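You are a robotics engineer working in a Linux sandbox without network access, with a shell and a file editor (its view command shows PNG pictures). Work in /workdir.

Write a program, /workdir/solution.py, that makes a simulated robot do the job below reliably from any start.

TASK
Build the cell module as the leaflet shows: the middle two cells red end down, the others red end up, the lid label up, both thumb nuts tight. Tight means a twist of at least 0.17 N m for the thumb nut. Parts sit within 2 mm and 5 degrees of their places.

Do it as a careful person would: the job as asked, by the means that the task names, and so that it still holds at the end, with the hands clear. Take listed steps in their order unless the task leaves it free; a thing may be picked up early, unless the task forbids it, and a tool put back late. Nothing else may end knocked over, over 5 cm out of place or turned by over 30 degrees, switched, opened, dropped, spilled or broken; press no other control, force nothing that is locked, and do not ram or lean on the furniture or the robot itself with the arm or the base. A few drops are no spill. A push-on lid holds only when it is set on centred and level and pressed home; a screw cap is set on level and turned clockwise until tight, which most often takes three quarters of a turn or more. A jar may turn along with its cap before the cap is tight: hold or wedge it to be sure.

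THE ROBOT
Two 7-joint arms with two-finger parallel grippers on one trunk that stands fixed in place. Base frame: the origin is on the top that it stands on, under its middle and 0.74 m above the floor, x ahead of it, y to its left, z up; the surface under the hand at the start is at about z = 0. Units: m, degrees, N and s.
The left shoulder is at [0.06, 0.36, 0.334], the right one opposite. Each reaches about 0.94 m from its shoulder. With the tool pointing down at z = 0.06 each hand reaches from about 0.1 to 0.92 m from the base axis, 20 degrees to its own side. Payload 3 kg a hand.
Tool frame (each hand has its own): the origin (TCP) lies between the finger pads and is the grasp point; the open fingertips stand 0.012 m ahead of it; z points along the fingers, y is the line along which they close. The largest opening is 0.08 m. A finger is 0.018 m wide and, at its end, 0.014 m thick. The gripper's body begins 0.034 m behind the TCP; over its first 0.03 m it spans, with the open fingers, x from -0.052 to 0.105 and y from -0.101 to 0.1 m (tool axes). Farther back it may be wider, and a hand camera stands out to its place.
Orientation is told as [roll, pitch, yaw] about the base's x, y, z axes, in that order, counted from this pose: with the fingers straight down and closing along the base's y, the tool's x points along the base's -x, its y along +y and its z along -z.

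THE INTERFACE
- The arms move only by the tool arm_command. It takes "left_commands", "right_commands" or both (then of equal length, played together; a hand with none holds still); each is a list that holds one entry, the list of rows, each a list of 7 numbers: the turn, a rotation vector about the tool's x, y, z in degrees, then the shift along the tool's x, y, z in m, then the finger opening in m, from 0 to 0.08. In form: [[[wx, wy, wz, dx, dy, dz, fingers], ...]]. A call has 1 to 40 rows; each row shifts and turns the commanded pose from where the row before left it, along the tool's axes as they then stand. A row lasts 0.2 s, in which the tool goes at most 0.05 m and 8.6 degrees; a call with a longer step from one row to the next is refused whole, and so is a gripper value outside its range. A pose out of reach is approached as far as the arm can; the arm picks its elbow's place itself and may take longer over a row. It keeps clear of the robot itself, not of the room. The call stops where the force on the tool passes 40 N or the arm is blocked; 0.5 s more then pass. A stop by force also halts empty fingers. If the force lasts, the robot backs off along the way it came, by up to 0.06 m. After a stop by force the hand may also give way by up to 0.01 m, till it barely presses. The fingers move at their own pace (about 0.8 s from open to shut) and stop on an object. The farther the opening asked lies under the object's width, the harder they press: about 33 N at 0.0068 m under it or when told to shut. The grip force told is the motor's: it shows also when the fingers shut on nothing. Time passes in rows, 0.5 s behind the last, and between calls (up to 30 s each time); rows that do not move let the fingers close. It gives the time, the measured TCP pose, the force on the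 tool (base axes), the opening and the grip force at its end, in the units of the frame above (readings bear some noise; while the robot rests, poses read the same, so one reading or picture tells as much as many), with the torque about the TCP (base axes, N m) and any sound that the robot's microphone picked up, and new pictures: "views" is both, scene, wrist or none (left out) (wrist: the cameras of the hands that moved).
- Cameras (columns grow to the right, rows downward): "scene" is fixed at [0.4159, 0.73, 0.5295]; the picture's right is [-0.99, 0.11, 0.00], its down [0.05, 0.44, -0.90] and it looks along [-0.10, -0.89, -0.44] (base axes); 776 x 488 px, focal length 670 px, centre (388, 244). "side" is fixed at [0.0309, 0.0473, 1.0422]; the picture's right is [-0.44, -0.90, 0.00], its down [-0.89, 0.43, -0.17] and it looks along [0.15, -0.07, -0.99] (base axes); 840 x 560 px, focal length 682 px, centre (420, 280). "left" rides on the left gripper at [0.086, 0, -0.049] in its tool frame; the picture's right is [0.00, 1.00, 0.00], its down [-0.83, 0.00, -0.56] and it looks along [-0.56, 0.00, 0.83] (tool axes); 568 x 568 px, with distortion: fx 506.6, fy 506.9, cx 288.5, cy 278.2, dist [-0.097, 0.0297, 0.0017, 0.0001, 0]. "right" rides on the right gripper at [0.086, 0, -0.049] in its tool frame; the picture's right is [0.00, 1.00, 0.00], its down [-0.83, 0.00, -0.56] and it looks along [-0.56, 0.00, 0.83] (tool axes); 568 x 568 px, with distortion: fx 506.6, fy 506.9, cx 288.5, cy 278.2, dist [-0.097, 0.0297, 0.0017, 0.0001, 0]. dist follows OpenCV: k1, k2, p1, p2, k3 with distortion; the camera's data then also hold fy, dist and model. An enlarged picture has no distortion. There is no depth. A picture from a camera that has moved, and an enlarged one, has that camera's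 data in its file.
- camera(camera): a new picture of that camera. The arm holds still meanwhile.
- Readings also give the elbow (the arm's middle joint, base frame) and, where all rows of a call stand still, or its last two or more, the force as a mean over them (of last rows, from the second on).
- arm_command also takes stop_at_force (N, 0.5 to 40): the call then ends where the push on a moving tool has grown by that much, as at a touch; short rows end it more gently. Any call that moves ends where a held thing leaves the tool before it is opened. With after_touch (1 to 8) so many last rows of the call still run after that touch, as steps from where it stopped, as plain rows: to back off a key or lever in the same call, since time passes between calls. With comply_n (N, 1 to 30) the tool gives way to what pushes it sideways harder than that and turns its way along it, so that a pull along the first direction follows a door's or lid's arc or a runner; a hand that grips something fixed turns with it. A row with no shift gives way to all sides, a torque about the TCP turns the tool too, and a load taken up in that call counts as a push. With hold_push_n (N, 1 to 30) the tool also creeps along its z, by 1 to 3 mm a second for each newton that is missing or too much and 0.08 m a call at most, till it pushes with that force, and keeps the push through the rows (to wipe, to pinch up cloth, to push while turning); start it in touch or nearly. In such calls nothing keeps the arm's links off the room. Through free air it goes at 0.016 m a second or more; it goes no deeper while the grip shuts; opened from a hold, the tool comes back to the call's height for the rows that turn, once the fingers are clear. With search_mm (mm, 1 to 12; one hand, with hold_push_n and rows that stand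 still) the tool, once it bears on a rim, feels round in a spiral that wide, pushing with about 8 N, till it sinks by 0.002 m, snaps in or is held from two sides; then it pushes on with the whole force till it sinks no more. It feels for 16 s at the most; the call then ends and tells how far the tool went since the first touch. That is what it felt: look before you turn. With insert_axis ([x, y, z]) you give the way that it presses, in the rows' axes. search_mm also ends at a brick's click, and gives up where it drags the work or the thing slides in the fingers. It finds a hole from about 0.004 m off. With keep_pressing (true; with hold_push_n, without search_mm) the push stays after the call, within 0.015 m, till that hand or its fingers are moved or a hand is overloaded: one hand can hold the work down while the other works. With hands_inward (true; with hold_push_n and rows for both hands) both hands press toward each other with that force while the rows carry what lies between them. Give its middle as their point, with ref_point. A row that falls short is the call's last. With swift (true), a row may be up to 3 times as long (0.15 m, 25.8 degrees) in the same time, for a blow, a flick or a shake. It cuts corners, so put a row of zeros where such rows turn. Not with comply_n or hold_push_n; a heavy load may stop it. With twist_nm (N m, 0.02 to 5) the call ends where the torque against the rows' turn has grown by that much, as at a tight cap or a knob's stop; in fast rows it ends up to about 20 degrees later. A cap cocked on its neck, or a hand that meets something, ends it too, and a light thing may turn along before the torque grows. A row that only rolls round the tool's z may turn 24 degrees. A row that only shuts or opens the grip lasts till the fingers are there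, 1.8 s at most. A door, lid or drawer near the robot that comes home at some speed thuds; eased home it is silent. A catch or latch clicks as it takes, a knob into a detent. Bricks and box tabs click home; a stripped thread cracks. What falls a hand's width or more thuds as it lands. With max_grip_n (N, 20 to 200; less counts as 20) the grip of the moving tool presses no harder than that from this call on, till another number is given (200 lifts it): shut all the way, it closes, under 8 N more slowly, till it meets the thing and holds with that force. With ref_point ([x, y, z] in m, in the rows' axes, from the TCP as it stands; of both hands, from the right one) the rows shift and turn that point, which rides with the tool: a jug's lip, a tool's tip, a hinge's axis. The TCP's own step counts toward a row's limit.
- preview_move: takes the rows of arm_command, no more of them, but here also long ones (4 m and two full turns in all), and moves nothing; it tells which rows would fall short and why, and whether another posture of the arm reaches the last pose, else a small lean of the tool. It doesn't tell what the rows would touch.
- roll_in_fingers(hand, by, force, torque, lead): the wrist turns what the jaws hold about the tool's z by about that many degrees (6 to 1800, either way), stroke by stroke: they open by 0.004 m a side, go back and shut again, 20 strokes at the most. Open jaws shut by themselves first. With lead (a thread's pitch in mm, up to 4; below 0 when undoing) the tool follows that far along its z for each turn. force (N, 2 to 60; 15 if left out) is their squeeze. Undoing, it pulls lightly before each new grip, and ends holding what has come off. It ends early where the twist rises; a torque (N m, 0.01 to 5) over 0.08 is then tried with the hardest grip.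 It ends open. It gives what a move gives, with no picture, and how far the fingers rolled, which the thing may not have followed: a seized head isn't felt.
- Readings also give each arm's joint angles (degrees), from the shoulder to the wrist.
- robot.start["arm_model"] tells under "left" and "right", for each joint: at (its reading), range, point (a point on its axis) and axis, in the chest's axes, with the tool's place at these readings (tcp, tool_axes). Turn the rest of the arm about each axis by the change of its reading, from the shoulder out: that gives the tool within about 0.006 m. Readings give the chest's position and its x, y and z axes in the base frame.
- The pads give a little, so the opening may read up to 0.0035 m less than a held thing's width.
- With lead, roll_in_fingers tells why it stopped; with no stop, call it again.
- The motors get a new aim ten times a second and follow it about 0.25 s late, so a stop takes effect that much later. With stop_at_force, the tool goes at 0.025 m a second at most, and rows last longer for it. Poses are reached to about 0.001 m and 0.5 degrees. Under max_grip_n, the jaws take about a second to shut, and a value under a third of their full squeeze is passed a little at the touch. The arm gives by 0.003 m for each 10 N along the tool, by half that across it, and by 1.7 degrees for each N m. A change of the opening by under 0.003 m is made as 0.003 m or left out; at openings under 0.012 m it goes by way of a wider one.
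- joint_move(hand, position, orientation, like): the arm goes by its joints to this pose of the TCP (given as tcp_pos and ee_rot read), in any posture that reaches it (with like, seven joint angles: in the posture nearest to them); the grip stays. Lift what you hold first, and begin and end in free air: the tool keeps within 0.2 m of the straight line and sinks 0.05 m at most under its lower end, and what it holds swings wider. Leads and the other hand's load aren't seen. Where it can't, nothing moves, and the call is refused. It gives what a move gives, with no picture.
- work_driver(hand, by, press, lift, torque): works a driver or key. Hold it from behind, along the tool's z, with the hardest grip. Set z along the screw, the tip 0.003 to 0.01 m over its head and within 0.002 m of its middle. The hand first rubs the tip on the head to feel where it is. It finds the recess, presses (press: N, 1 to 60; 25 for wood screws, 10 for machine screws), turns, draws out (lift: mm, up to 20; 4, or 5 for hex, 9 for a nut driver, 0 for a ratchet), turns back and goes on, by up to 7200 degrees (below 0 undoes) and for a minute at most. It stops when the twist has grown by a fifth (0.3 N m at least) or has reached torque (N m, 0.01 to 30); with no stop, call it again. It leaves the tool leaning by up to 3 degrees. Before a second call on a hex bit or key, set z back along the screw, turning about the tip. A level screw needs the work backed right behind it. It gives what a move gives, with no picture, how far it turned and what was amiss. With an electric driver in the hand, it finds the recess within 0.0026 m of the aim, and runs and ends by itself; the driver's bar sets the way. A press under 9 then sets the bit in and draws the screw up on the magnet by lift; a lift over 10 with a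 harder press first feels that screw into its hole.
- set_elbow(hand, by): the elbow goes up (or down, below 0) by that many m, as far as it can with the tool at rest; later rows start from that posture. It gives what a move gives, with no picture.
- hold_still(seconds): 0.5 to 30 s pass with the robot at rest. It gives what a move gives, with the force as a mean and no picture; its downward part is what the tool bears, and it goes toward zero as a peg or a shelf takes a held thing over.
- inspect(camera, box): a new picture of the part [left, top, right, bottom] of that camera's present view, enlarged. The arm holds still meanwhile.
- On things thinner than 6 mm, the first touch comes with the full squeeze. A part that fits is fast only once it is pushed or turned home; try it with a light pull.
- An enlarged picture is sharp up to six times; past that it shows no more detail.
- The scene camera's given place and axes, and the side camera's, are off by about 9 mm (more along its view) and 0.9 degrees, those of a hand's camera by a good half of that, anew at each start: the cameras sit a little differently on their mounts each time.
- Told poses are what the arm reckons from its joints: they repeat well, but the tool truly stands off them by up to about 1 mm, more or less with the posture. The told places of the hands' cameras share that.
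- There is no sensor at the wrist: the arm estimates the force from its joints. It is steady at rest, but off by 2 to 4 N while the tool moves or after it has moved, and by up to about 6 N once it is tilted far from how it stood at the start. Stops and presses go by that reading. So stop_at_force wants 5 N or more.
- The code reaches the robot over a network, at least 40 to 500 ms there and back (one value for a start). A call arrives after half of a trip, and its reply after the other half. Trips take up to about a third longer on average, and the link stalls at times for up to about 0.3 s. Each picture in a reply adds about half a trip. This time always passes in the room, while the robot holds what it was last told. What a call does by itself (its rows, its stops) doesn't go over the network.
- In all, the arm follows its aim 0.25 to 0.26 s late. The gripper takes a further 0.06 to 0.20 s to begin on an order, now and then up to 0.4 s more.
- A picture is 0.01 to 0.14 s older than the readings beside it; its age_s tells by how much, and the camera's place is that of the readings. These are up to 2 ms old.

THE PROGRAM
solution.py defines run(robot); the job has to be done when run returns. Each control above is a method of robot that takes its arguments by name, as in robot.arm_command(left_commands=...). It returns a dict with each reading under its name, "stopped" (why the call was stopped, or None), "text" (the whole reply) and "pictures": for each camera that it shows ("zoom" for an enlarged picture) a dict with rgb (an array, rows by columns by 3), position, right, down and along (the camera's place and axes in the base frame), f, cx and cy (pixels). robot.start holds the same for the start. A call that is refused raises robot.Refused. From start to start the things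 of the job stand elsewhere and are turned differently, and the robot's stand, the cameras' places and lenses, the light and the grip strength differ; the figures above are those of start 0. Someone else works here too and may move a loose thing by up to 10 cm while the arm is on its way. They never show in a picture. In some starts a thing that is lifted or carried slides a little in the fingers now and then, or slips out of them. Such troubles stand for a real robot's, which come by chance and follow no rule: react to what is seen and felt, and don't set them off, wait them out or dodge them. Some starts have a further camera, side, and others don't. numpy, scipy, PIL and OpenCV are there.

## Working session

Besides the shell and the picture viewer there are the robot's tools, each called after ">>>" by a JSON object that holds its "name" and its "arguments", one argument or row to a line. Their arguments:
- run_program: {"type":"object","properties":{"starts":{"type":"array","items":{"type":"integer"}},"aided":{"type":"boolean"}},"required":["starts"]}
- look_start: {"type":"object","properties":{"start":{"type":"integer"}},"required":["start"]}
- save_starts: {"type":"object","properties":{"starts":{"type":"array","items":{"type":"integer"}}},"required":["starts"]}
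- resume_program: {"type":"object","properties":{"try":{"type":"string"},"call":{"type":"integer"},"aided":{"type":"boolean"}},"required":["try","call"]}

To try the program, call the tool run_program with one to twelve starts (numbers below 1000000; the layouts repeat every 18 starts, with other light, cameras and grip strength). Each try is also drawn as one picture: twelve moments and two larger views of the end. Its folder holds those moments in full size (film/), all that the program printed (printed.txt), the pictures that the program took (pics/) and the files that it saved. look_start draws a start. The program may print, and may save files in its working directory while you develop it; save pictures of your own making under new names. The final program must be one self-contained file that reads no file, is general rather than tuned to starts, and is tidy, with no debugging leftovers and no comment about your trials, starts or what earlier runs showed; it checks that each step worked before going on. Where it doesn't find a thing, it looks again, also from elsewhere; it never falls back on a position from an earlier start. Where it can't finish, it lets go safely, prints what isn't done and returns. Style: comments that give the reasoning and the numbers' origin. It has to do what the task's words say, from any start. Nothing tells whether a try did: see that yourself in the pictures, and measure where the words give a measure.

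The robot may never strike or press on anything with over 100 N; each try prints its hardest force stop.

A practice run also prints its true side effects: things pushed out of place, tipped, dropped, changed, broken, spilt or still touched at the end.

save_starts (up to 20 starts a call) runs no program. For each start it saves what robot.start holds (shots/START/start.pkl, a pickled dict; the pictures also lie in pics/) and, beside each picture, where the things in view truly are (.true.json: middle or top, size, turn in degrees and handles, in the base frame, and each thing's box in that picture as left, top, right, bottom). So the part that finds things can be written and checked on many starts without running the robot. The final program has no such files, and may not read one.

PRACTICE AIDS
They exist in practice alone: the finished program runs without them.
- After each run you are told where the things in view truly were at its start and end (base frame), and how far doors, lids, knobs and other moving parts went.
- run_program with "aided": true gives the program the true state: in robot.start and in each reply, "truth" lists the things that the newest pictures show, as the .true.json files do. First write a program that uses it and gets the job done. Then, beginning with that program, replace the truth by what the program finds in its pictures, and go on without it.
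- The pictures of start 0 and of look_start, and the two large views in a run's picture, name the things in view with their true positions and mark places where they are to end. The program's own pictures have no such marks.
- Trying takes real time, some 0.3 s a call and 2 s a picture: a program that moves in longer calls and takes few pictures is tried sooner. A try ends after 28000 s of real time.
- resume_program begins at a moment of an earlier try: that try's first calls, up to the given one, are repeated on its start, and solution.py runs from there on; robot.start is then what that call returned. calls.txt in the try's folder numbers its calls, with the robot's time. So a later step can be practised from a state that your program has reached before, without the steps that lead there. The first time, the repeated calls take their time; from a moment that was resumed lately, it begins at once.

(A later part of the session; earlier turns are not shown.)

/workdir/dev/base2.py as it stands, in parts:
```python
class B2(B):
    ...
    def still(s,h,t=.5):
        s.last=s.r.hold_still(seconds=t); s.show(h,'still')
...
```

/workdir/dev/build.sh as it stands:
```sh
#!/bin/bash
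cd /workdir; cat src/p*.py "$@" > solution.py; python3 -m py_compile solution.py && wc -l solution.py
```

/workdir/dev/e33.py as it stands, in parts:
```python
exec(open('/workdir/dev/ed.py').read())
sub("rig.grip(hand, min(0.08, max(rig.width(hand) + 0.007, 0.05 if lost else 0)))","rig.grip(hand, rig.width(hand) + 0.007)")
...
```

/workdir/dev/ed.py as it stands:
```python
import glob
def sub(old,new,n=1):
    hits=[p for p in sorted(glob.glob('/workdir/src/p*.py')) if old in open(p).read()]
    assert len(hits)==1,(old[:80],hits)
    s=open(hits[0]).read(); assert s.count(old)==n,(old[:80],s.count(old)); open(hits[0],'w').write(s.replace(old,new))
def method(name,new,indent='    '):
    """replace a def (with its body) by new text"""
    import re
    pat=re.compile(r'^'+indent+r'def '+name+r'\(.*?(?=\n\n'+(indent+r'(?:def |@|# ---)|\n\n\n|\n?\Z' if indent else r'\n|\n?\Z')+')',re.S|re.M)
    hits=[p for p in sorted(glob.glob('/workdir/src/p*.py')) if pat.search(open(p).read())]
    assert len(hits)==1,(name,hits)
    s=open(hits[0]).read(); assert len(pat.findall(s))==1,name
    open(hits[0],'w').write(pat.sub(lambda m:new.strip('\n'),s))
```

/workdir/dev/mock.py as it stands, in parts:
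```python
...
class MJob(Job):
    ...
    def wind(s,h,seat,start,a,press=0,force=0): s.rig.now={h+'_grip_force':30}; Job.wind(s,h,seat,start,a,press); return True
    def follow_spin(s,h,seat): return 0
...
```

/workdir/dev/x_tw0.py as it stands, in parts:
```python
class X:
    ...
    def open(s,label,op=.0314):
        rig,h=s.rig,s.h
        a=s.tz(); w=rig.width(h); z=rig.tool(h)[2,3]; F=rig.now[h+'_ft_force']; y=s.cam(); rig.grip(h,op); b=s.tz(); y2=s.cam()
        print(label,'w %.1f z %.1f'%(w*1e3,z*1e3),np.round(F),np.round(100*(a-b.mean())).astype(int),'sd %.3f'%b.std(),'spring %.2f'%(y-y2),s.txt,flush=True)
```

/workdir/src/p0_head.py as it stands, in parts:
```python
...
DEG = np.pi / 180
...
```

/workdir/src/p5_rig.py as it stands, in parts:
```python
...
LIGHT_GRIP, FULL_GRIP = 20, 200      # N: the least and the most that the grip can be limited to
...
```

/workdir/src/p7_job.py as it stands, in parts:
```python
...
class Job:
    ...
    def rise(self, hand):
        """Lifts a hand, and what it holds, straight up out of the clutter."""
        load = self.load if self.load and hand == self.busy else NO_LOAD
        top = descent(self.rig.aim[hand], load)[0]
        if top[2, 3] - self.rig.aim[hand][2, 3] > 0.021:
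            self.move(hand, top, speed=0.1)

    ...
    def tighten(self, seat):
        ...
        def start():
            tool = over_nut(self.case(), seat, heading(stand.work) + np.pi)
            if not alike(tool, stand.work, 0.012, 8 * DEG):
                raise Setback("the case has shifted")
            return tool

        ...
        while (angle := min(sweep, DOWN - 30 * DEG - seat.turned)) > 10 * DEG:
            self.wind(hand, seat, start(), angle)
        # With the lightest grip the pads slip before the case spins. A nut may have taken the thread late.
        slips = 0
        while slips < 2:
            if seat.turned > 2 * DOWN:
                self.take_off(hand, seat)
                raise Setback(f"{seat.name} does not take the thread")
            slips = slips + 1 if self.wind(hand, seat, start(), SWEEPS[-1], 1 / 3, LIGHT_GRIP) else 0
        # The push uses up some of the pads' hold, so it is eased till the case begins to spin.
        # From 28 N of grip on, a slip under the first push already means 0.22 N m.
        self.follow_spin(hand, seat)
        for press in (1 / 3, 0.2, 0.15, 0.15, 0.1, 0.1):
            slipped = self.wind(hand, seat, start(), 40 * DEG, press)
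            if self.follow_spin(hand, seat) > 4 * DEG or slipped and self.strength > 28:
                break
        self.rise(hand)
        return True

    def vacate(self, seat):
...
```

```bash
cd /workdir; for r in 017 019 020 024 025 026; do echo "=== $r"; awk '/^def run/{c++} c>1' runs/${r}_start24/solution.py | tail -24 | cut -c1-230; head -c 2200 runs/${r}_start24/printed.txt; done
```

```text
=== 017
def run(robot):
    x=X(robot,'right'); rig=x.rig; h='right'; x.cam(); print(x.txt,rig.tool(h)[:3,3]); S=rig.aim[h]
    for a in (60,15,15,15,15,15,15,40,40):
        rig.grip(h,0); rig.roll(h,a*DEG); x.open('free %d'%a); rig.roll(h,-a*DEG)
    print(rig.now['text'][:300])
    rig.glide(h,raised(S,.012)); rig.grip(h,.017)
    for P in (20,30,30):
        rig.glide(h,raised(S,.008)); rig.glide(h,raised(S,.0065))
        rig.play(h,[rig.aim[h]]*10,hold_push_n=P); print('  pressed',rig.tool(h)[2,3],rig.now[h+'_ft_force'])
        sh=np.linspace(0,1,6)[1:]
        print('  ',rig.play(h,rig.aim[h]@pose(axes=turn(2,sh*30*DEG)),hold_push_n=P,keep_pressing=True))
        a=x.tz(); z=rig.tool(h)[2,3]; F=rig.now[h+'_ft_force']; w=rig.width(h)
        rig.aim[h]=rig.tool(h); rig.glide(h,raised(rig.aim[h],.012)); b=x.tz(); x.cam()
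        print('face',P,'w %.1f z %.1f'%(w*1e3,z*1e3),np.round(F),np.round(100*(a-b.mean())).astype(int),x.txt)
        rig.glide(h,raised(S,.012))
case (-86.0, [0.244, 0.081]) rel [316.0] [0.2413 0.1293 0.1119]
free 60 w 23.9 z 112.0 [-0. -0. -1.] [-2 -2 -2 -3 -1] sd 0.005 spring 0.00 case (-86.0, [0.245, 0.081]) rel [16.0]
free 15 w 23.9 z 111.4 [ 3.  0. -0.] [-2 -1  2  2  2] sd 0.007 spring 0.00 case (-85.0, [0.244, 0.081]) rel [32.0]
free 15 w 24.2 z 111.3 [ 0. -2. -1.] [ -8  -7 -10  -5  -7] sd 0.006 spring 0.00 case (-86.0, [0.244, 0.081]) rel [46.0]
free 15 w 23.6 z 112.6 [ 2. -0.  3.] [13  8  7  8  9] sd 0.007 spring 0.01 case (-85.0, [0.244, 0.081]) rel [59.0]
free 15 w 23.9 z 112.0 [ 0. -1. -0.] [ 0 -3 -1  1  1] sd 0.012 spring 0.00 case (-86.0, [0.245, 0.081]) rel [71.0]
free 15 w 23.9 z 111.8 [ 1. -1. -0.] [ 7  1  1  2 -1] sd 0.010 spring -0.00 case (-86.0, [0.245, 0.081]) rel [72.0]
free 15 w 23.9 z 111.8 [0. 1. 1.] [ 2  0  0 -1 -1] sd 0.008 spring 0.00 case (-86.0, [0.245, 0.081]) rel [73.0]
free 40 w 23.9 z 111.7 [ 1. -1. -1.] [ 3 -1 -3  0 -1] sd 0.012 spring 0.00 case (-86.0, [0.245, 0.081]) rel [77.0]
free 40 w 23.9 z 111.5 [ 1. -1. -0.] [ 2 -2  0  4  3] sd 0.004 spring -0.01 case (-86.0, [0.245, 0.081]) rel [77.0]
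clock: 1147.0
left_tcp_pos: [0.3935, 0.36, 0.6504]
left_ee_rot: [-0.2, -0.1, 0.0]
left_ft_force: [0.2, -1.1, 1.4]
left_torque: [0.13, 0.03, -0.08]
left_opening: 0.0611
left_grip_force: 0.1
left_joint angles: [0.1, -30.1, -0.1, 100.2, 0.1, 109.9, 0.0]
left_elbow: [-0.0269, 0.3601, 0.6491]
right_tcp_p
  pressed 0.1186 [0.3, -5.2, 20.0]
   None
face 20 w 17.7 z 118.6 [ 5. -1. 20.] [11 12  8  8  8] case (-86.0, [0.244, 0.082]) rel [77.0]
  pressed 0.1181 [-1.6, -6.2, 29.8]
   None
face 30 w 17.0 z 118.5 [ 2. -3. 30.] [-7  0 -3 -2 -4] case (-86.0, [0.244, 0.083]) rel [78.0]
  pressed 0.1186 [-3.8, -8.1, 31.0]
   None
face 30 w 16.4 z 118.4 [-2. -5. 30.] [12 -5 -5 -5 -6] case (-87.0, [0.244, 0.084]) rel [77.0]
=== 019
def run(robot):
    x=X(robot,'right'); rig=x.rig; h='right'; S=rig.aim[h]
    rig.grip(h,0); rig.roll(h,150*DEG); rig.grip(h,.0314); rig.roll(h,-150*DEG)
    for closed,t in ((0,.1),(1,.2)):
        out=[]
        for k in range(24):
            if closed: rig.grip(h,0)
            stop=rig.play(h,rig.aim[h]@pose(axes=turn(2,np.arange(1,5)*8*DEG)),twist_nm=t)
            out.append('%.0f%s'%(t*100,'S' if stop else '-')); t=max(.02,t+(.02 if stop else -.02))
            if closed: rig.grip(h,.0314)
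            rig.glide(h,S)
        x.cam(); print(closed,' '.join(out),x.txt)
0 10- 8- 6S 8- 6S 8- 6- 4S 6S 8- 6- 4- 2- 2S 4- 2- 2S 4S 6- 4- 2S 4- 2- 2- case (-86.0, [0.245, 0.081]) rel [76.0]
1 20S 22- 20S 22- 20S 22- 20- 18S 20- 18S 20- 18S 20- 18S 20S 22S 24- 22S 24S 26- 24- 22- 20S 22- case (-100.0, [0.236, 0.083]) rel [83.0]
=== 020
def run(robot):
    x=X(robot,'right'); rig=x.rig; h='right'; S=rig.aim[h]
    rig.grip(h,0); rig.roll(h,120*DEG); rig.grip(h,.0314); rig.roll(h,-120*DEG)
    for z,P,step in ((112,1.5,8),(112,1.5,23),(109.5,1.5,8),(109.5,1.5,23),(108,1.5,8),(108,1.5,23),(109,2.5,23),(110,3.5,23),(114,1.5,23)):
        out=[]
        for k in range(4):
            top=raised(S,z*MM-S[2,3])@pose(axes=turn(2,k*7*DEG)); rig.glide(h,top)
            rig.grip(h,0); w=rig.width(h); rig.glide(h,raised(top,-P*MM)); f=rig.now[h+'_ft_force'][2]
            rig.play(h,rig.aim[h]@pose(axes=turn(2,np.arange(1,round(46/step)+1)*step*DEG)))
            out.append('%.1f>%.1f F%.0f>%.0f z%.1f'%(w*1e3,rig.width(h)*1e3,f,rig.now[h+'_ft_force'][2],rig.tool(h)[2,3]*1e3))
            rig.grip(h,.0314)
        rig.glide(h,S); x.cam(); print(z,P,step,' | '.join(out),x.txt)
112 1.5 8 24.2>24.2 F2>0 z110.6 | 24.2>24.2 F3>1 z110.8 | 24.2>24.2 F2>-0 z110.9 | 23.6>23.6 F4>4 z112.7 case (-86.0, [0.245, 0.081]) rel [77.0]
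112 1.5 23 24.2>24.2 F1>-0 z110.7 | 24.2>24.2 F5>3 z112.5 | 23.9>23.9 F4>3 z112.6 | 23.9>23.9 F5>4 z112.5 case (-86.0, [0.245, 0.081]) rel [79.0]
109.5 1.5 8 24.2>24.2 F2>1 z108.0 | 24.2>24.5 F2>-1 z108.4 | 24.2>23.2 F4>0 z108.5 | 23.9>0.0 F2>-1 z108.4 case (-95.0, [0.258, 0.087]) rel [80.0]
109.5 1.5 23 0.0>0.0 F2>-0 z108.0 | 0.0>0.0 F-0>-0 z108.3 | 0.0>0.0 F-0>1 z108.4 | 0.0>0.0 F-2>-0 z108.2 case (-111.0, [0.255, 0.104]) rel [79.0]
108 1.5 8 0.0>0.0 F-1>-1 z106.6 | 0.0>0.0 F-1>0 z106.5 | 0.0>0.0 F0>-1 z106.7 | 0.0>0.0 F-1>0 z106.9 case (-112.0, [0.254, 0.106]) rel [80.0]
108 1.5 23 0.0>0.0 F-0>-1 z106.6 | 0.0>0.0 F0>-1 z106.8 | 0.0>0.0 F-0>-1 z106.8 | 0.0>0.0 F-2>-0 z106.9 case (-112.0, [0.254, 0.106]) rel [80.0]
109 2.5 23 0.0>0.0 F0>0 z106.9 | 0.0>0.0 F-1>-0 z106.8 | 0.0>0.0 F-1>-1 z106.8 | 0.0>0.0 F-0>0 z107.0 case (-112.0, [0.254, 0.106]) rel [80.0]
110 3.5 23 0.0>0.0 F1>-0 z106.4 | 0.0>0.0 F-1>0 z106.9 | 0.0>0.0 F0>1 z106.8 | 0.0>0.0 F0>-0 z106.3 case (-112.0, [0.254, 0.106]) rel [80.0]
114 1.5 23 0.0>0.0 F-0>-0 z112.8 | 0.0>0.0 F-0>0 z113.0 | 0.0>0.0 F0>0 z113.0 | 0.0>0.0 F0>0 z112.6 case (-112.0, [0.254, 0.106]) rel [80.0]
=== 024
def run(robot):
    x=X(robot,'left'); rig=x.rig; h='left'; S=rig.aim[h]; rig.opening['right']=0
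    def stroke(n,label):
        out=[]
        for k in range(n):
            rig.grip(h,0); g=rig.now[h+'_grip_force']; w=rig.width(h); F=np.round(rig.now[h+'_ft_force']).astype(int)
            rig.roll(h,48*DEG,0,8*DEG); e=extra(rig.now['text']); t=rig.now[h+'_torque'][2]; F2=np.round(rig.now[h+'_ft_force']).astype(int); w2=rig.width(h)
            rig.grip(h,.0314); t-=rig.now[h+'_torque'][2]; rig.glide(h,S); x.cam()
            print(label,g,'w %.1f>%.1f'%(w*1e3,w2*1e3),F,F2,'%.2f'%t,x.txt,e or '')
    print(rig.now['right_grip_force'],rig.width('right'),S[:3,3])
    rig.grip('right',.07); stroke(4,'free')
    rig.grip('right',0); stroke(6,'held')
20.7 0.0539 [0.2403 0.1297 0.1101]
free 21.3 w 24.2>24.2 [ 2 -1  2] [ 1 -2  1] -0.02 case (-86.0, [0.244, 0.081]) rel [4.0] 
free 20.7 w 24.2>24.2 [ 0 -1  2] [-1 -1  2] 0.01 case (-86.0, [0.244, 0.081]) rel [52.0] 
free 21.0 w 24.2>23.9 [-1 -1  2] [-1 -2  2] 0.17 case (-86.0, [0.244, 0.081]) rel [75.0] 
free 21.0 w 23.9>23.9 [0 2 2] [-1 -1  1] 0.13 case (-86.0, [0.244, 0.081]) rel [76.0] 
held 20.7 w 23.9>23.9 [ 0 -1  0] [0 0 3] 0.02 case (-86.0, [0.244, 0.081]) rel [123.0] 
held 21.2 w 23.9>23.9 [0 0 2] [-1 -1  3] 0.13 case (-86.0, [0.244, 0.081]) rel [166.0] 
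held 21.0 w 23.9>23.6 [-1  0  1] [0 0 3] 0.09 case (-86.0, [0.244, 0.081]) rel [209.0] 
held 21.0 w 23.9>24.2 [1 0 0] [ 0 -1  1] -0.06 case (-86.0, [0.244, 0.081]) rel [221.0] 
held 21.0 w 24.2>24.2 [ 0 -1  0] [ 0 -2  1] 0.07 case (-86.0, [0.244, 0.081]) rel [228.0] 
held 21.0 w 24.2>24.2 [ 0 -1  2] [ 0 -2  3] 0.09 case (-86.0, [0.244, 0.081]) rel [233.0] 
=== 025
def run(robot):
    x=X(robot,'left'); rig=x.rig; h='left'; S=rig.aim[h]; rig.opening['right']=0; ims=[]
    def stroke(n,label):
        for k in range(n):
            rig.grip(h,0); rig.roll(h,48*DEG,0,16*DEG); rig.grip(h,.0314); rig.glide(h,S); x.cam(); print(label,x.txt[-14:],end=';')
        print()
    def shot(label):
        rig.rest(); r=robot.camera(camera='right'); T=r['truth']
        print(label,[(t['name'][-4:],t['centre'][2],t['tilt'],t['foot_top_z']) for t in T if t['name'] in('module lid','contact plate','cell case')],rig.now['right_tcp_pos'],rig.now['right_ee_rot'],rig.now['right_ft_force'],rig.no
        p=robot.camera(camera='scene')['pictures']['scene']; d=np.array([.244,.081,.08])-p['position']; u=p['cx']+p['f']*(d@p['right'])/(d@p['along']); v=p['cy']+p['f']*(d@p['down'])/(d@p['along'])
        z=robot.inspect(camera='scene',box=[int(u-55),int(v-45),int(u+55),int(v+45)])['pictures']['zoom']['rgb']
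        cv2.imwrite('r_%s.png'%label,r['pictures']['right']['rgb'][:,:,::-1]); cv2.imwrite('s_%s.png'%label,z[:,:,::-1])
    shot('0'); rig.grip('right',.07); stroke(3,'free'); shot('a')
    rig.grip('right',0); shot('b'); stroke(1,'held'); rig.grip('right',.07); stroke(2,'free'); shot('c')
    rig.grip('right',0); stroke(4,'held'); shot('d'); rig.grip('right',.07); shot('e'); stroke(1,'free')
0 [('case', 0.051, 0, [0.0, 0.103]), ('late', 0.078, 0, [0.074, 0.082]), (' lid', 0.088, 0, [0.082, 0.094])] [0.2487, 0.0322, 0.0896] [-0.1, -35.0, 94.7] [-0.3, 0.5, 0.0] [0.02, -0.14, -0.01]
free 81]) rel [4.0];free 1]) rel [52.0];free 1]) rel [75.0];
a [('case', 0.051, 0, [0.0, 0.103]), ('late', 0.078, 0, [0.074, 0.082]), (' lid', 0.088, 0, [0.082, 0.094])] [0.2487, 0.0322, 0.0896] [-0.1, -35.0, 94.7] [-0.3, 0.4, -0.1] [0.0, -0.1, 0.0]
b [('case', 0.051, 0, [0.0, 0.103]), ('late', 0.078, 0, [0.074, 0.083]), (' lid', 0.088, 1, [0.082, 0.095])] [0.2486, 0.0322, 0.0899] [-0.1, -34.9, 94.7] [-0.3, 1.0, -0.2] [-0.08, -0.04, 0.0]
held ]) rel [122.0];
free ]) rel [122.0];free ]) rel [122.0];
c [('case', 0.051, 0, [0.0, 0.103]), ('late', 0.078, 0, [0.074, 0.082]), (' lid', 0.088, 0, [0.082, 0.094])] [0.2485, 0.0322, 0.0898] [-0.1, -34.9, 94.7] [-0.4, 0.5, -0.4] [-0.05, -0.05, 0.0]
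held ]) rel [166.0];held ]) rel [209.0];held ]) rel [226.0];held ]) rel [228.0];
d [('case', 0.051, 0, [0.0, 0.103]), ('late', 0.078, 1, [0.073, 0.083]), (' lid', 0.088, 1, [0.081, 0.095])] [0.2481, 0.0321, 0.0903] [0.1, -34.8, 94.6] [-0.5, -0.2, 4.3] [-0.01, -0.06, -0.05]
e [('case', 0.051, 0, [0.0, 0.103]), ('late', 0.078, 0, [0.074, 0.082]), (' lid', 0.088, 0, [0.082, 0.094])] [0.2481, 0.0321, 0.0903] [0.1, -34.8, 94.6] [-0.6, -0.3, 0.0] [0.03, -0.06, -0.04]
free ]) rel [228.0];
=== 026
def run(robot):
    rig=Rig(robot); h='right'; rig.opening[h]=.0314; S=[rig.aim[h]]; off=[None]
    def cam():
        T=robot.camera(camera=h)['truth']
        c=[t for t in T if t['name'] in('cell case','module lid')]; n=[t for t in T if t['name']=='thumb nut' and .09<t['centre'][2]<.11]
        p=np.array(n[0]['centre'][:2]+[.111])
        if off[0] is None: off[0]=(S[0][:3,3]-p)*(1,1,0); print('off',off[0])
        S[0]=pose(p+off[0],S[0][:3,:3])
        return 'c%.0f n(%.0f,%.0f) r%.0f'%(c[0]['yaw'],p[0]*1e3,p[1]*1e3,(c[0]['yaw']-n[0]['yaw'])%180)
    print(cam())
    def stroke(n,ang,press,feed,step=16):
        print('ang',ang,'press',press,'feed',feed)
        for k in range(n):
            rig.glide(h,S[0]); rig.grip(h,0); rig.glide(h,raised(S[0],-press*1e-3)); z=rig.tool(h)[2,3]; F=rig.now[h+'_ft_force'][2]
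            rig.roll(h,ang*DEG,feed*1e-3,step*DEG); z2=rig.tool(h)[2,3]; F2=rig.now[h+'_ft_force'][2]; rig.grip(h,.0314); rig.glide(h,S[0])
            print('  F%.0f>%.0f z%.1f>%.1f'%(F,F2,z*1e3,z2*1e3),cam(),flush=True)
    stroke(6,24,-2.5,0)
    stroke(4,40,3,2)
    stroke(4,40,1.5,1.5)
    stroke(4,40,1.5,1.5,8)
    stroke(4,40,.7,.7)
off [ 0.0003 -0.0007  0.    ]
c-86 n(241,130) r136
ang 24 press -2.5 feed 0
  F-6>-5 z111.6>112.0 c-85 n(240,131) r160
  F-6>-5 z111.5>112.0 c-85 n(240,132) r4
  F-6>-6 z111.5>111.8 c-86 n(241,133) r27
  F-5>-6 z111.2>112.5 c-86 n(242,134) r50
  F-5>-3 z111.3>112.7 c-89 n(244,134) r60
  F-7>-5 z111.8>112.7 c-90 n(246,134) r72
ang 40 press 3 feed 2
  F7>3 z110.7>107.4 c-91 n(246,134) r75
  F7>2 z111.0>107.4 c-91 n(246,134) r75
  F8>3 z110.8>107.9 c-91 n(247,134) r76
  F6>3 z111.1>107.8 c-91 n(247,134) r77
ang 40 press 1.5 feed 1.5
  F2>1 z111.1>108.8 c-91 n(248,134) r78
  F2>2 z111.2>108.8 c-92 n(248,134) r77
  F2>1 z110.4>108.8 c-92 n(249,134) r78
  F3>3 z111.4>109.3 c-92 n(249,134) r78
ang 40 press 1.5 feed 1.5
  F3>1 z110.7>109.0 c-92 n(249,134) r79
  F2>3 z110.8>108.8 c-92 n(250,134) r79
  F2>1 z110.7>109.0 c-93 n(251,134) r79
  F2>3 z110.5>108.6 c-93 n(251,134) r80
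ang 40 press 0.7 feed 0.7
  F2>0 z111.2>110.0 c-93 n(251,134) r80
  F-0>-0 z110.7>110.0 c-93 n(252,134) r81
  F2>0 z110.8>110.0 c-94 n(253,134) r81
  F-1>1 z110.7>109.7 c-95 n(254,133) r81
```

```bash
cd /workdir; export OMP_NUM_THREADS=1 OPENBLAS_NUM_THREADS=1; python3 - <<'E'
exec(open('/workdir/dev/ed.py').read())
sub('''        # The push uses up some of the pads' hold, so it is eased till the case begins to spin.
        # From 28 N of grip on, a slip under the first push already means 0.22 N m.
        self.follow_spin(hand, seat)
        for press in (1 / 3, 0.2, 0.15, 0.15, 0.1, 0.1):
            slipped = self.wind(hand, seat, start(), 40 * DEG, press)
            if self.follow_spin(hand, seat) > 4 * DEG or slipped and self.strength > 28:
                break
        self.rise(hand)
        return True
''','''        # From 28 N of grip on, one slip or spin means 0.22 N m. With less, every stroke still gains a little;
        # and as the push uses up some of the pads' hold, it is eased as far as the case stays still.
        self.follow_spin(hand, seat)
        press, least = 0.33, 0.1
        for _ in range(10):
            slipped = self.wind(hand, seat, start(), 40 * DEG, press)
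            if spun := self.follow_spin(hand, seat) > 4 * DEG:
                least = press + 0.08
            if least > 0.4 or (slipped or spun) and self.strength > 28:
                break
            press = max(least, press - 0.08)
        self.rise(hand)
        return True
''')
sub("SWEEPS[-1], 1 / 3, LIGHT_GRIP","SWEEPS[-1], 0.33, LIGHT_GRIP")
E
dev/build.sh dev/x_log.py; timeout 560 python3 dev/mock.py "range(0,18,3)" 0 2>&1 | cut -c1-200 | tail -8
```

```text
2415 solution.py
0 OK 27s jm 74 DRAG(10,-6,-30) l:case r:D l:D r:U/-10 x r:U r:U l:U DRAG(1,3,-60) l:case l:plate@-30 l:lid l:nut DRAG(0,1,0) l:nut/-10 l:nut
3 OK 9s jm 57 r:D r:D r:U r:U r:U r:U l:plate l:lid l:nut l:nut
6 OK 23s jm 67 r:D r:D r:U x r:U r:U r:U PUSHl(-8,5) l:plate x x l:lid r:nut DRAG(5,6,0) l:nut/30 r:nut
9 OK 12s jm 51 r:D r:D r:U r:U r:U r:U l:plate@-15 r:lid r:nut r:nut
12 OK 16s jm 65 DRAG(16,-16,0) r:case r:D r:D l:U/60 r:U r:U r:U l:plate l:lid l:nut r:nut
15 OK 14s jm 65 r:D r:D r:U r:U r:U DRAG(6,1,0) r:L x r:L/-20 x x r:plate r:lid@-15 r:nut x r:nut
```

>>> {"name": "run_program", "arguments": {
  "starts": [24,81,82,83,84,85,86,87,88,89,77,79],
  "aided": true
}}

```text
start 24: the program ran to its end; ended at 1161 s after 827 calls; force stops 0; side effects: none; picture: runs/033_start24/film.png
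truly, at the start (base frame, m): cell case middle [0.245, 0.081, 0.051], turned -86.0 degrees; battery cell middle [0.033, 0.161, 0.035], turned 161.0 degrees; battery cell middle [0.228, 0.259, 0.041], turned -92.0 degrees; battery cell middle [0.28, 0.307, 0.041], turned -92.0 degrees; battery cell middle [0.227, 0.209, 0.041], turned -92.0 degrees; battery cell middle [0.278, 0.257, 0.041], turned -92.0 degrees; battery cell middle [0.329, 0.057, 0.035], turned -39.0 degrees; contact plate middle [0.117, -0.201, 0.004], turned 147.0 degrees; module lid middle [0.297, -0.116, 0.006], turned -131.0 degrees; thumb nut middle [0.317, 0.131, 0.007], turned -9.0 degrees; thumb nut middle [0.387, -0.013, 0.007], turned 101.0 degrees; leaflet middle [0.519, -0.081, 0.133], turned -89.0 degrees; cell block middle [0.253, 0.258, 0.012], turned -92.0 degrees
truly, at the end (base frame, m): cell case middle [0.238, 0.082, 0.051], turned -105.0 degrees; battery cell middle [0.219, 0.061, 0.039], turned 147.0 degrees; battery cell middle [0.256, 0.102, 0.039], turned -152.0 degrees; battery cell middle [0.249, 0.078, 0.039], turned -152.0 degrees; battery cell middle [0.226, 0.085, 0.039], turned -107.0 degrees; battery cell middle [0.244, 0.054, 0.039], turned -134.0 degrees; battery cell middle [0.232, 0.109, 0.039], turned -174.0 degrees; contact plate middle [0.237, 0.082, 0.078], turned -105.0 degrees; module lid middle [0.237, 0.082, 0.088], turned 75.0 degrees; thumb nut middle [0.25, 0.129, 0.1], turned -40.0 degrees; thumb nut middle [0.225, 0.034, 0.1], turned 47.0 degrees
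The module is built and both nuts are tight.

start 81: the program ran to its end; ended at 820 s after 507 calls; force stops 0; side effects: none; picture: runs/033_start81/film.png
truly, at the start (base frame, m): cell case middle [0.128, 0.085, 0.051], turned -72.0 degrees; battery cell middle [0.193, 0.19, 0.035], turned 10.0 degrees; battery cell middle [0.299, 0.169, 0.041], turned -96.0 degrees; battery cell middle [0.354, 0.213, 0.041], turned -96.0 degrees; battery cell middle [0.294, 0.119, 0.041], turned -96.0 degrees; battery cell middle [0.349, 0.163, 0.041], turned -96.0 degrees; battery cell middle [0.279, -0.033, 0.035], turned -176.0 degrees; contact plate middle [0.266, -0.187, 0.004], turned 101.0 degrees; module lid middle [0.384, -0.201, 0.006], turned -140.0 degrees; thumb nut middle [0.283, 0.015, 0.007], turned -69.0 degrees; thumb nut middle [0.4, -0.059, 0.007], turned 92.0 degrees; leaflet middle [0.596, -0.022, 0.133], turned -99.0 degrees
truly, at the end (base frame, m): cell case middle [0.129, 0.085, 0.051], turned -87.0 degrees; battery cell middle [0.115, 0.109, 0.039], turned -77.0 degrees; battery cell middle [0.143, 0.06, 0.039], turned -108.0 degrees; battery cell middle [0.142, 0.085, 0.039], turned -140.0 degrees; battery cell middle [0.117, 0.084, 0.039], turned -99.0 degrees; battery cell middle [0.141, 0.11, 0.039], turned -153.0 degrees; battery cell middle [0.119, 0.059, 0.039], turned 82.0 degrees; contact plate middle [0.129, 0.085, 0.078], turned 93.0 degrees; module lid middle [0.129, 0.084, 0.088], turned 93.0 degrees; thumb nut middle [0.127, 0.133, 0.1], turned -78.0 degrees; thumb nut middle [0.132, 0.036, 0.1], turned 138.0 degrees
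The module is built and both nuts are tight.

start 82: the program ran to its end; ended at 927 s after 555 calls; force stops 0; side effects: none; picture: runs/033_start82/film.png
truly, at the start (base frame, m): cell case middle [0.191, 0.069, 0.051], turned -26.0 degrees; battery cell middle [0.189, 0.398, 0.035], turned 66.0 degrees; battery cell middle [0.146, 0.238, 0.041], turned -108.0 degrees; battery cell middle [0.209, 0.27, 0.041], turned -108.0 degrees; battery cell middle [0.131, 0.19, 0.041], turned -108.0 degrees; battery cell middle [0.194, 0.223, 0.041], turned -108.0 degrees; battery cell middle [0.32, 0.202, 0.035], turned -162.0 degrees; contact plate middle [0.17, -0.088, 0.004], turned -9.0 degrees; module lid middle [0.337, -0.167, 0.006], turned 65.0 degrees; thumb nut middle [0.357, 0.152, 0.007], turned 129.0 degrees; thumb nut middle [0.373, -0.021, 0.007], turned 29.0 degrees; leaflet middle [0.55, 0.057, 0.133], turned -95.0 degrees
truly, at the end (base frame, m): cell case middle [0.189, 0.07, 0.051], turned -43.0 degrees; battery cell middle [0.215, 0.062, 0.039], turned 159.0 degrees; battery cell middle [0.179, 0.096, 0.039], turned -16.0 degrees; battery cell middle [0.197, 0.079, 0.039], turned 172.0 degrees; battery cell middle [0.18, 0.061, 0.039], turned -136.0 degrees; battery cell middle [0.198, 0.044, 0.039], turned -150.0 degrees; battery cell middle [0.162, 0.078, 0.039], turned 110.0 degrees; contact plate middle [0.188, 0.07, 0.078], turned -43.0 degrees; module lid middle [0.188, 0.07, 0.088], turned 137.0 degrees; thumb nut middle [0.153, 0.103, 0.1], turned 91.0 degrees; thumb nut middle [0.225, 0.037, 0.1], turned 16.0 degrees
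The module is built and both nuts are tight.

start 83: the program ran to its end; ended at 937 s after 625 calls; force stops 0; side effects: none; picture: runs/033_start83/film.png
truly, at the start (base frame, m): cell case middle [0.174, -0.067, 0.051], turned 115.0 degrees; battery cell middle [0.253, 0.255, 0.035], turned 67.0 degrees; battery cell middle [0.332, 0.154, 0.041], turned -86.0 degrees; battery cell middle [0.378, 0.208, 0.041], turned -86.0 degrees; battery cell middle [0.335, 0.104, 0.041], turned -86.0 degrees; battery cell middle [0.382, 0.158, 0.041], turned -86.0 degrees; battery cell middle [0.438, 0.103, 0.035], turned -104.0 degrees; contact plate middle [0.151, -0.229, 0.004], turned -41.0 degrees; module lid middle [0.304, -0.202, 0.006], turned 73.0 degrees; thumb nut middle [0.317, -0.07, 0.007], turned 51.0 degrees; thumb nut middle [0.407, -0.169, 0.007], turned -100.0 degrees; leaflet middle [0.592, -0.008, 0.133], turned -97.0 degrees; cell block middle [0.357, 0.156, 0.012], turned -86.0 degrees
truly, at the end (base frame, m): cell case middle [0.163, -0.11, 0.051], turned 2.0 degrees; battery cell middle [0.188, -0.096, 0.039], turned -155.0 degrees; battery cell middle [0.138, -0.098, 0.039], turned 142.0 degrees; battery cell middle [0.163, -0.122, 0.039], turned 126.0 degrees; battery cell middle [0.163, -0.098, 0.039], turned 127.0 degrees; battery cell middle [0.189, -0.121, 0.039], turned 97.0 degrees; battery cell middle [0.138, -0.123, 0.039], turned -177.0 degrees; contact plate middle [0.163, -0.109, 0.078], turned -178.0 degrees; module lid middle [0.163, -0.11, 0.088], turned 2.0 degrees; thumb nut middle [0.212, -0.108, 0.1], turned 102.0 degrees; thumb nut middle [0.114, -0.112, 0.1], turned 144.0 degrees
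The module is built and both nuts are tight.

start 84: the program ran to its end; ended at 930 s after 516 calls; force stops 0; side effects: none; picture: runs/033_start84/film.png
truly, at the start (base frame, m): cell case middle [0.1, 0.119, 0.051], turned 11.0 degrees; battery cell middle [0.119, 0.26, 0.035], turned 8.0 degrees; battery cell middle [0.243, 0.172, 0.041], turned -88.0 degrees; battery cell middle [0.291, 0.224, 0.041], turned -88.0 degrees; battery cell middle [0.245, 0.122, 0.041], turned -88.0 degrees; battery cell middle [0.293, 0.174, 0.041], turned -88.0 degrees; battery cell middle [0.401, 0.112, 0.035], turned -79.0 degrees; contact plate middle [0.183, -0.183, 0.004], turned -93.0 degrees; module lid middle [0.326, -0.216, 0.006], turned -103.0 degrees; thumb nut middle [0.268, 0.066, 0.007], turned 179.0 degrees; thumb nut middle [0.394, 0.023, 0.007], turned -71.0 degrees; leaflet middle [0.546, -0.013, 0.133], turned -86.0 degrees; cell block middle [0.268, 0.173, 0.012], turned -88.0 degrees
truly, at the end (base frame, m): cell case middle [0.221, -0.029, 0.051], turned 10.0 degrees; battery cell middle [0.247, -0.037, 0.039], turned -27.0 degrees; battery cell middle [0.198, -0.045, 0.039], turned -123.0 degrees; battery cell middle [0.219, -0.017, 0.039], turned 134.0 degrees; battery cell middle [0.223, -0.041, 0.039], turned -108.0 degrees; battery cell middle [0.194, -0.021, 0.039], turned -92.0 degrees; battery cell middle [0.243, -0.012, 0.039], turned -144.0 degrees; contact plate middle [0.22, -0.029, 0.078], turned -170.0 degrees; module lid middle [0.22, -0.029, 0.088], turned -170.0 degrees; thumb nut middle [0.269, -0.02, 0.1], turned 123.0 degrees; thumb nut middle [0.172, -0.037, 0.1], turned -104.0 degrees
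The module is built and both nuts are tight.

start 85: the program ran to its end; ended at 925 s after 631 calls; force stops 0; side effects: none; picture: runs/033_start85/film.png
truly, at the start (base frame, m): cell case middle [0.222, -0.132, 0.051], turned -78.0 degrees; battery cell middle [0.116, 0.168, 0.035], turned -179.0 degrees; battery cell middle [0.304, 0.19, 0.041], turned -89.0 degrees; battery cell middle [0.353, 0.241, 0.041], turned -89.0 degrees; battery cell middle [0.305, 0.14, 0.041], turned -89.0 degrees; battery cell middle [0.354, 0.191, 0.041], turned -89.0 degrees; battery cell middle [0.429, 0.07, 0.035], turned 151.0 degrees; contact plate middle [0.186, 0.042, 0.004], turned -48.0 degrees; module lid middle [0.32, -0.068, 0.006], turned -100.0 degrees; thumb nut middle [0.4, -0.011, 0.007], turned -85.0 degrees; thumb nut middle [0.41, -0.139, 0.007], turned 59.0 degrees; leaflet middle [0.571, -0.086, 0.133], turned -93.0 degrees; cell block middle [0.329, 0.191, 0.012], turned -89.0 degrees
truly, at the end (base frame, m): cell case middle [0.191, -0.137, 0.051], turned -164.0 degrees; battery cell middle [0.219, -0.142, 0.039], turned 153.0 degrees; battery cell middle [0.164, -0.132, 0.039], turned 107.0 degrees; battery cell middle [0.188, -0.125, 0.039], turned 107.0 degrees; battery cell middle [0.195, -0.149, 0.039], turned 139.0 degrees; battery cell middle [0.212, -0.118, 0.039], turned 107.0 degrees; battery cell middle [0.171, -0.156, 0.039], turned 32.0 degrees; contact plate middle [0.191, -0.136, 0.078], turned -164.0 degrees; module lid middle [0.192, -0.136, 0.088], turned -164.0 degrees; thumb nut middle [0.238, -0.123, 0.1], turned 147.0 degrees; thumb nut middle [0.144, -0.15, 0.1], turned -42.0 degrees
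The module is built and both nuts are tight.

start 86: the program ran to its end; ended at 826 s after 496 calls; force stops 0; side effects: none; picture: runs/033_start86/film.png
truly, at the start (base frame, m): cell case middle [0.221, -0.041, 0.051], turned -25.0 degrees; battery cell middle [0.118, 0.224, 0.035], turned 122.0 degrees; battery cell middle [0.307, 0.155, 0.041], turned -87.0 degrees; battery cell middle [0.355, 0.207, 0.041], turned -87.0 degrees; battery cell middle [0.309, 0.105, 0.041], turned -87.0 degrees; battery cell middle [0.357, 0.157, 0.041], turned -87.0 degrees; battery cell middle [0.415, 0.053, 0.035], turned -81.0 degrees; contact plate middle [0.196, -0.209, 0.004], turned 103.0 degrees; module lid middle [0.406, -0.232, 0.006], turned -54.0 degrees; thumb nut middle [0.396, -0.035, 0.007], turned 147.0 degrees; thumb nut middle [0.424, -0.104, 0.007], turned -7.0 degrees; leaflet middle [0.582, 0.107, 0.133], turned -87.0 degrees; cell block middle [0.332, 0.156, 0.012], turned -87.0 degrees
truly, at the end (base frame, m): cell case middle [0.221, -0.043, 0.051], turned -28.0 degrees; battery cell middle [0.249, -0.045, 0.039], turned 168.0 degrees; battery cell middle [0.205, -0.02, 0.039], turned -115.0 degrees; battery cell middle [0.227, -0.032, 0.039], turned -86.0 degrees; battery cell middle [0.215, -0.054, 0.039], turned -101.0 degrees; battery cell middle [0.237, -0.066, 0.039], turned -147.0 degrees; battery cell middle [0.193, -0.042, 0.039], turned -155.0 degrees; contact plate middle [0.221, -0.043, 0.078], turned 151.0 degrees; module lid middle [0.221, -0.044, 0.088], turned -28.0 degrees; thumb nut middle [0.178, -0.02, 0.1], turned -80.0 degrees; thumb nut middle [0.264, -0.067, 0.1], turned -16.0 degrees
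The module is built and both nuts are tight.

start 87: the program ran to its end; ended at 938 s after 543 calls; force stops 0; side effects: none; picture: runs/033_start87/film.png
truly, at the start (base frame, m): cell case middle [0.12, 0.099, 0.051], turned 83.0 degrees; battery cell middle [0.26, 0.306, 0.01], turned -166.0 degrees; battery cell middle [0.262, 0.18, 0.041], turned -91.0 degrees; battery cell middle [0.313, 0.229, 0.041], turned -91.0 degrees; battery cell middle [0.261, 0.13, 0.041], turned -91.0 degrees; battery cell middle [0.312, 0.179, 0.041], turned -91.0 degrees; battery cell middle [0.402, 0.049, 0.035], turned 111.0 degrees; contact plate middle [0.262, -0.034, 0.004], turned -80.0 degrees; module lid middle [0.26, -0.19, 0.006], turned -121.0 degrees; thumb nut middle [0.319, 0.071, 0.007], turned 78.0 degrees; thumb nut middle [0.347, -0.103, 0.007], turned -49.0 degrees; leaflet middle [0.542, 0.061, 0.133], turned -89.0 degrees; cell block middle [0.287, 0.18, 0.012], turned -91.0 degrees
truly, at the end (base frame, m): cell case middle [0.12, 0.1, 0.051], turned 76.0 degrees; battery cell middle [0.126, 0.073, 0.039], turned -100.0 degrees; battery cell middle [0.138, 0.121, 0.039], turned -105.0 degrees; battery cell middle [0.132, 0.097, 0.039], turned -150.0 degrees; battery cell middle [0.108, 0.103, 0.039], turned -90.0 degrees; battery cell middle [0.113, 0.127, 0.039], turned -15.0 degrees; battery cell middle [0.102, 0.079, 0.039], turned 157.0 degrees; contact plate middle [0.12, 0.1, 0.078], turned -104.0 degrees; module lid middle [0.12, 0.1, 0.088], turned 76.0 degrees; thumb nut middle [0.131, 0.148, 0.1], turned 147.0 degrees; thumb nut middle [0.108, 0.052, 0.1], turned -162.0 degrees
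The module is built and both nuts are tight.

start 88: the program ran to its end; ended at 820 s after 510 calls; force stops 0; side effects: none; picture: runs/033_start88/film.png
truly, at the start (base frame, m): cell case middle [0.127, 0.056, 0.051], turned 80.0 degrees; battery cell middle [0.389, 0.294, 0.035], turned -13.0 degrees; battery cell middle [0.31, 0.162, 0.041], turned -90.0 degrees; battery cell middle [0.361, 0.212, 0.041], turned -90.0 degrees; battery cell middle [0.31, 0.112, 0.041], turned -90.0 degrees; battery cell middle [0.36, 0.162, 0.041], turned -90.0 degrees; battery cell middle [0.448, -0.03, 0.035], turned -118.0 degrees; contact plate middle [0.148, -0.089, 0.004], turned 137.0 degrees; module lid middle [0.37, -0.178, 0.006], turned -14.0 degrees; thumb nut middle [0.35, -0.071, 0.007], turned -6.0 degrees; thumb nut middle [0.362, 0.029, 0.007], turned -78.0 degrees; leaflet middle [0.591, -0.017, 0.133], turned -91.0 degrees; cell block middle [0.335, 0.162, 0.012], turned -90.0 degrees
truly, at the end (base frame, m): cell case middle [0.128, 0.057, 0.051], turned 77.0 degrees; battery cell middle [0.146, 0.078, 0.039], turned 3.0 degrees; battery cell middle [0.121, 0.084, 0.039], turned -105.0 degrees; battery cell middle [0.116, 0.059, 0.039], turned -163.0 degrees; battery cell middle [0.14, 0.054, 0.039], turned -74.0 degrees; battery cell middle [0.135, 0.029, 0.039], turned -44.0 degrees; battery cell middle [0.11, 0.035, 0.039], turned -27.0 degrees; contact plate middle [0.128, 0.056, 0.078], turned -103.0 degrees; module lid middle [0.129, 0.057, 0.088], turned 77.0 degrees; thumb nut middle [0.139, 0.104, 0.1], turned -37.0 degrees; thumb nut middle [0.117, 0.009, 0.1], turned -76.0 degrees
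The module is built and both nuts are tight.

start 89: the program ran to its end; ended at 881 s after 520 calls; force stops 0; side effects: none; picture: runs/033_start89/film.png
truly, at the start (base frame, m): cell case middle [0.336, -0.642, 0.051], turned -104.0 degrees; battery cell middle [0.116, -0.155, 0.035], turned 87.0 degrees; battery cell middle [0.28, -0.251, 0.041], turned -85.0 degrees; battery cell middle [0.325, -0.197, 0.041], turned -85.0 degrees; battery cell middle [0.284, -0.3, 0.041], turned -85.0 degrees; battery cell middle [0.329, -0.246, 0.041], turned -85.0 degrees; battery cell middle [0.3, -0.368, 0.035], turned 51.0 degrees; contact plate middle [0.174, -0.452, 0.004], turned 111.0 degrees; module lid middle [0.096, -0.634, 0.006], turned 96.0 degrees; thumb nut middle [0.299, -0.424, 0.007], turned -159.0 degrees; thumb nut middle [0.302, -0.506, 0.007], turned -94.0 degrees; leaflet middle [0.524, -0.526, 0.133], turned -94.0 degrees; cell block middle [0.304, -0.248, 0.012], turned -85.0 degrees
truly, at the end (base frame, m): cell case middle [0.336, -0.64, 0.051], turned -108.0 degrees; battery cell middle [0.332, -0.612, 0.039], turned 24.0 degrees; battery cell middle [0.34, -0.668, 0.039], turned 136.0 degrees; battery cell middle [0.324, -0.636, 0.039], turned 122.0 degrees; battery cell middle [0.348, -0.644, 0.039], turned -162.0 degrees; battery cell middle [0.317, -0.66, 0.039], turned -134.0 degrees; battery cell middle [0.356, -0.62, 0.039], turned -58.0 degrees; contact plate middle [0.336, -0.641, 0.078], turned 72.0 degrees; module lid middle [0.336, -0.64, 0.088], turned 72.0 degrees; thumb nut middle [0.351, -0.593, 0.1], turned -80.0 degrees; thumb nut middle [0.32, -0.686, 0.1], turned -142.0 degrees
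The module is built and both nuts are tight.

start 77: the program ran to its end; ended at 994 s after 514 calls; force stops 0; side effects: none; picture: runs/033_start77/film.png
truly, at the start (base frame, m): cell case middle [0.205, 0.005, 0.051], turned -18.0 degrees; battery cell middle [0.118, 0.143, 0.035], turned -116.0 degrees; battery cell middle [0.342, 0.165, 0.041], turned -99.0 degrees; battery cell middle [0.399, 0.207, 0.041], turned -99.0 degrees; battery cell middle [0.334, 0.116, 0.041], turned -99.0 degrees; battery cell middle [0.391, 0.158, 0.041], turned -99.0 degrees; battery cell middle [0.438, -0.095, 0.035], turned -160.0 degrees; contact plate middle [0.26, -0.174, 0.004], turned 135.0 degrees; module lid middle [0.38, -0.207, 0.006], turned -98.0 degrees; thumb nut middle [0.313, -0.062, 0.007], turned 95.0 degrees; thumb nut middle [0.403, 0.021, 0.007], turned 112.0 degrees; leaflet middle [0.59, 0.001, 0.133], turned -95.0 degrees; cell block middle [0.366, 0.161, 0.012], turned -99.0 degrees
truly, at the end (base frame, m): cell case middle [0.206, 0.004, 0.051], turned -21.0 degrees; battery cell middle [0.234, 0.008, 0.039], turned -59.0 degrees; battery cell middle [0.186, 0.025, 0.039], turned -134.0 degrees; battery cell middle [0.201, -0.008, 0.039], turned -150.0 degrees; battery cell middle [0.21, 0.016, 0.039], turned -92.0 degrees; battery cell middle [0.178, 0.001, 0.039], turned -135.0 degrees; battery cell middle [0.225, -0.017, 0.039], turned -136.0 degrees; contact plate middle [0.206, 0.003, 0.078], turned 159.0 degrees; module lid middle [0.206, 0.004, 0.088], turned -20.0 degrees; thumb nut middle [0.16, 0.021, 0.1], turned -119.0 degrees; thumb nut middle [0.252, -0.013, 0.1], turned 58.0 degrees
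The module is built and both nuts are tight.

start 79: the program ran to its end; ended at 1111 s after 539 calls; force stops 0; side effects: none; picture: runs/033_start79/film.png
truly, at the start (base frame, m): cell case middle [0.185, -0.081, 0.051], turned -38.0 degrees; battery cell middle [0.098, 0.019, 0.035], turned -82.0 degrees; battery cell middle [0.287, 0.032, 0.041], turned -89.0 degrees; battery cell middle [0.336, 0.083, 0.041], turned -89.0 degrees; battery cell middle [0.288, -0.018, 0.041], turned -89.0 degrees; battery cell middle [0.337, 0.033, 0.041], turned -89.0 degrees; battery cell middle [0.331, -0.087, 0.035], turned -69.0 degrees; contact plate middle [0.163, -0.219, 0.004], turned -23.0 degrees; module lid middle [0.227, -0.378, 0.006], turned 105.0 degrees; thumb nut middle [0.281, -0.092, 0.007], turned 82.0 degrees; thumb nut middle [0.343, -0.152, 0.007], turned 108.0 degrees; leaflet middle [0.559, -0.225, 0.133], turned -83.0 degrees
truly, at the end (base frame, m): cell case middle [0.187, -0.08, 0.051], turned -44.0 degrees; battery cell middle [0.196, -0.106, 0.039], turned -126.0 degrees; battery cell middle [0.177, -0.054, 0.039], turned -43.0 degrees; battery cell middle [0.195, -0.071, 0.039], turned 2.0 degrees; battery cell middle [0.178, -0.089, 0.039], turned -80.0 degrees; battery cell middle [0.16, -0.071, 0.039], turned -88.0 degrees; battery cell middle [0.213, -0.088, 0.039], turned -99.0 degrees; contact plate middle [0.186, -0.081, 0.078], turned -44.0 degrees; module lid middle [0.186, -0.08, 0.088], turned 135.0 degrees; thumb nut middle [0.222, -0.114, 0.1], turned 58.0 degrees; thumb nut middle [0.152, -0.046, 0.1], turned -133.0 degrees
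The module is built and both nuts are tight.
```

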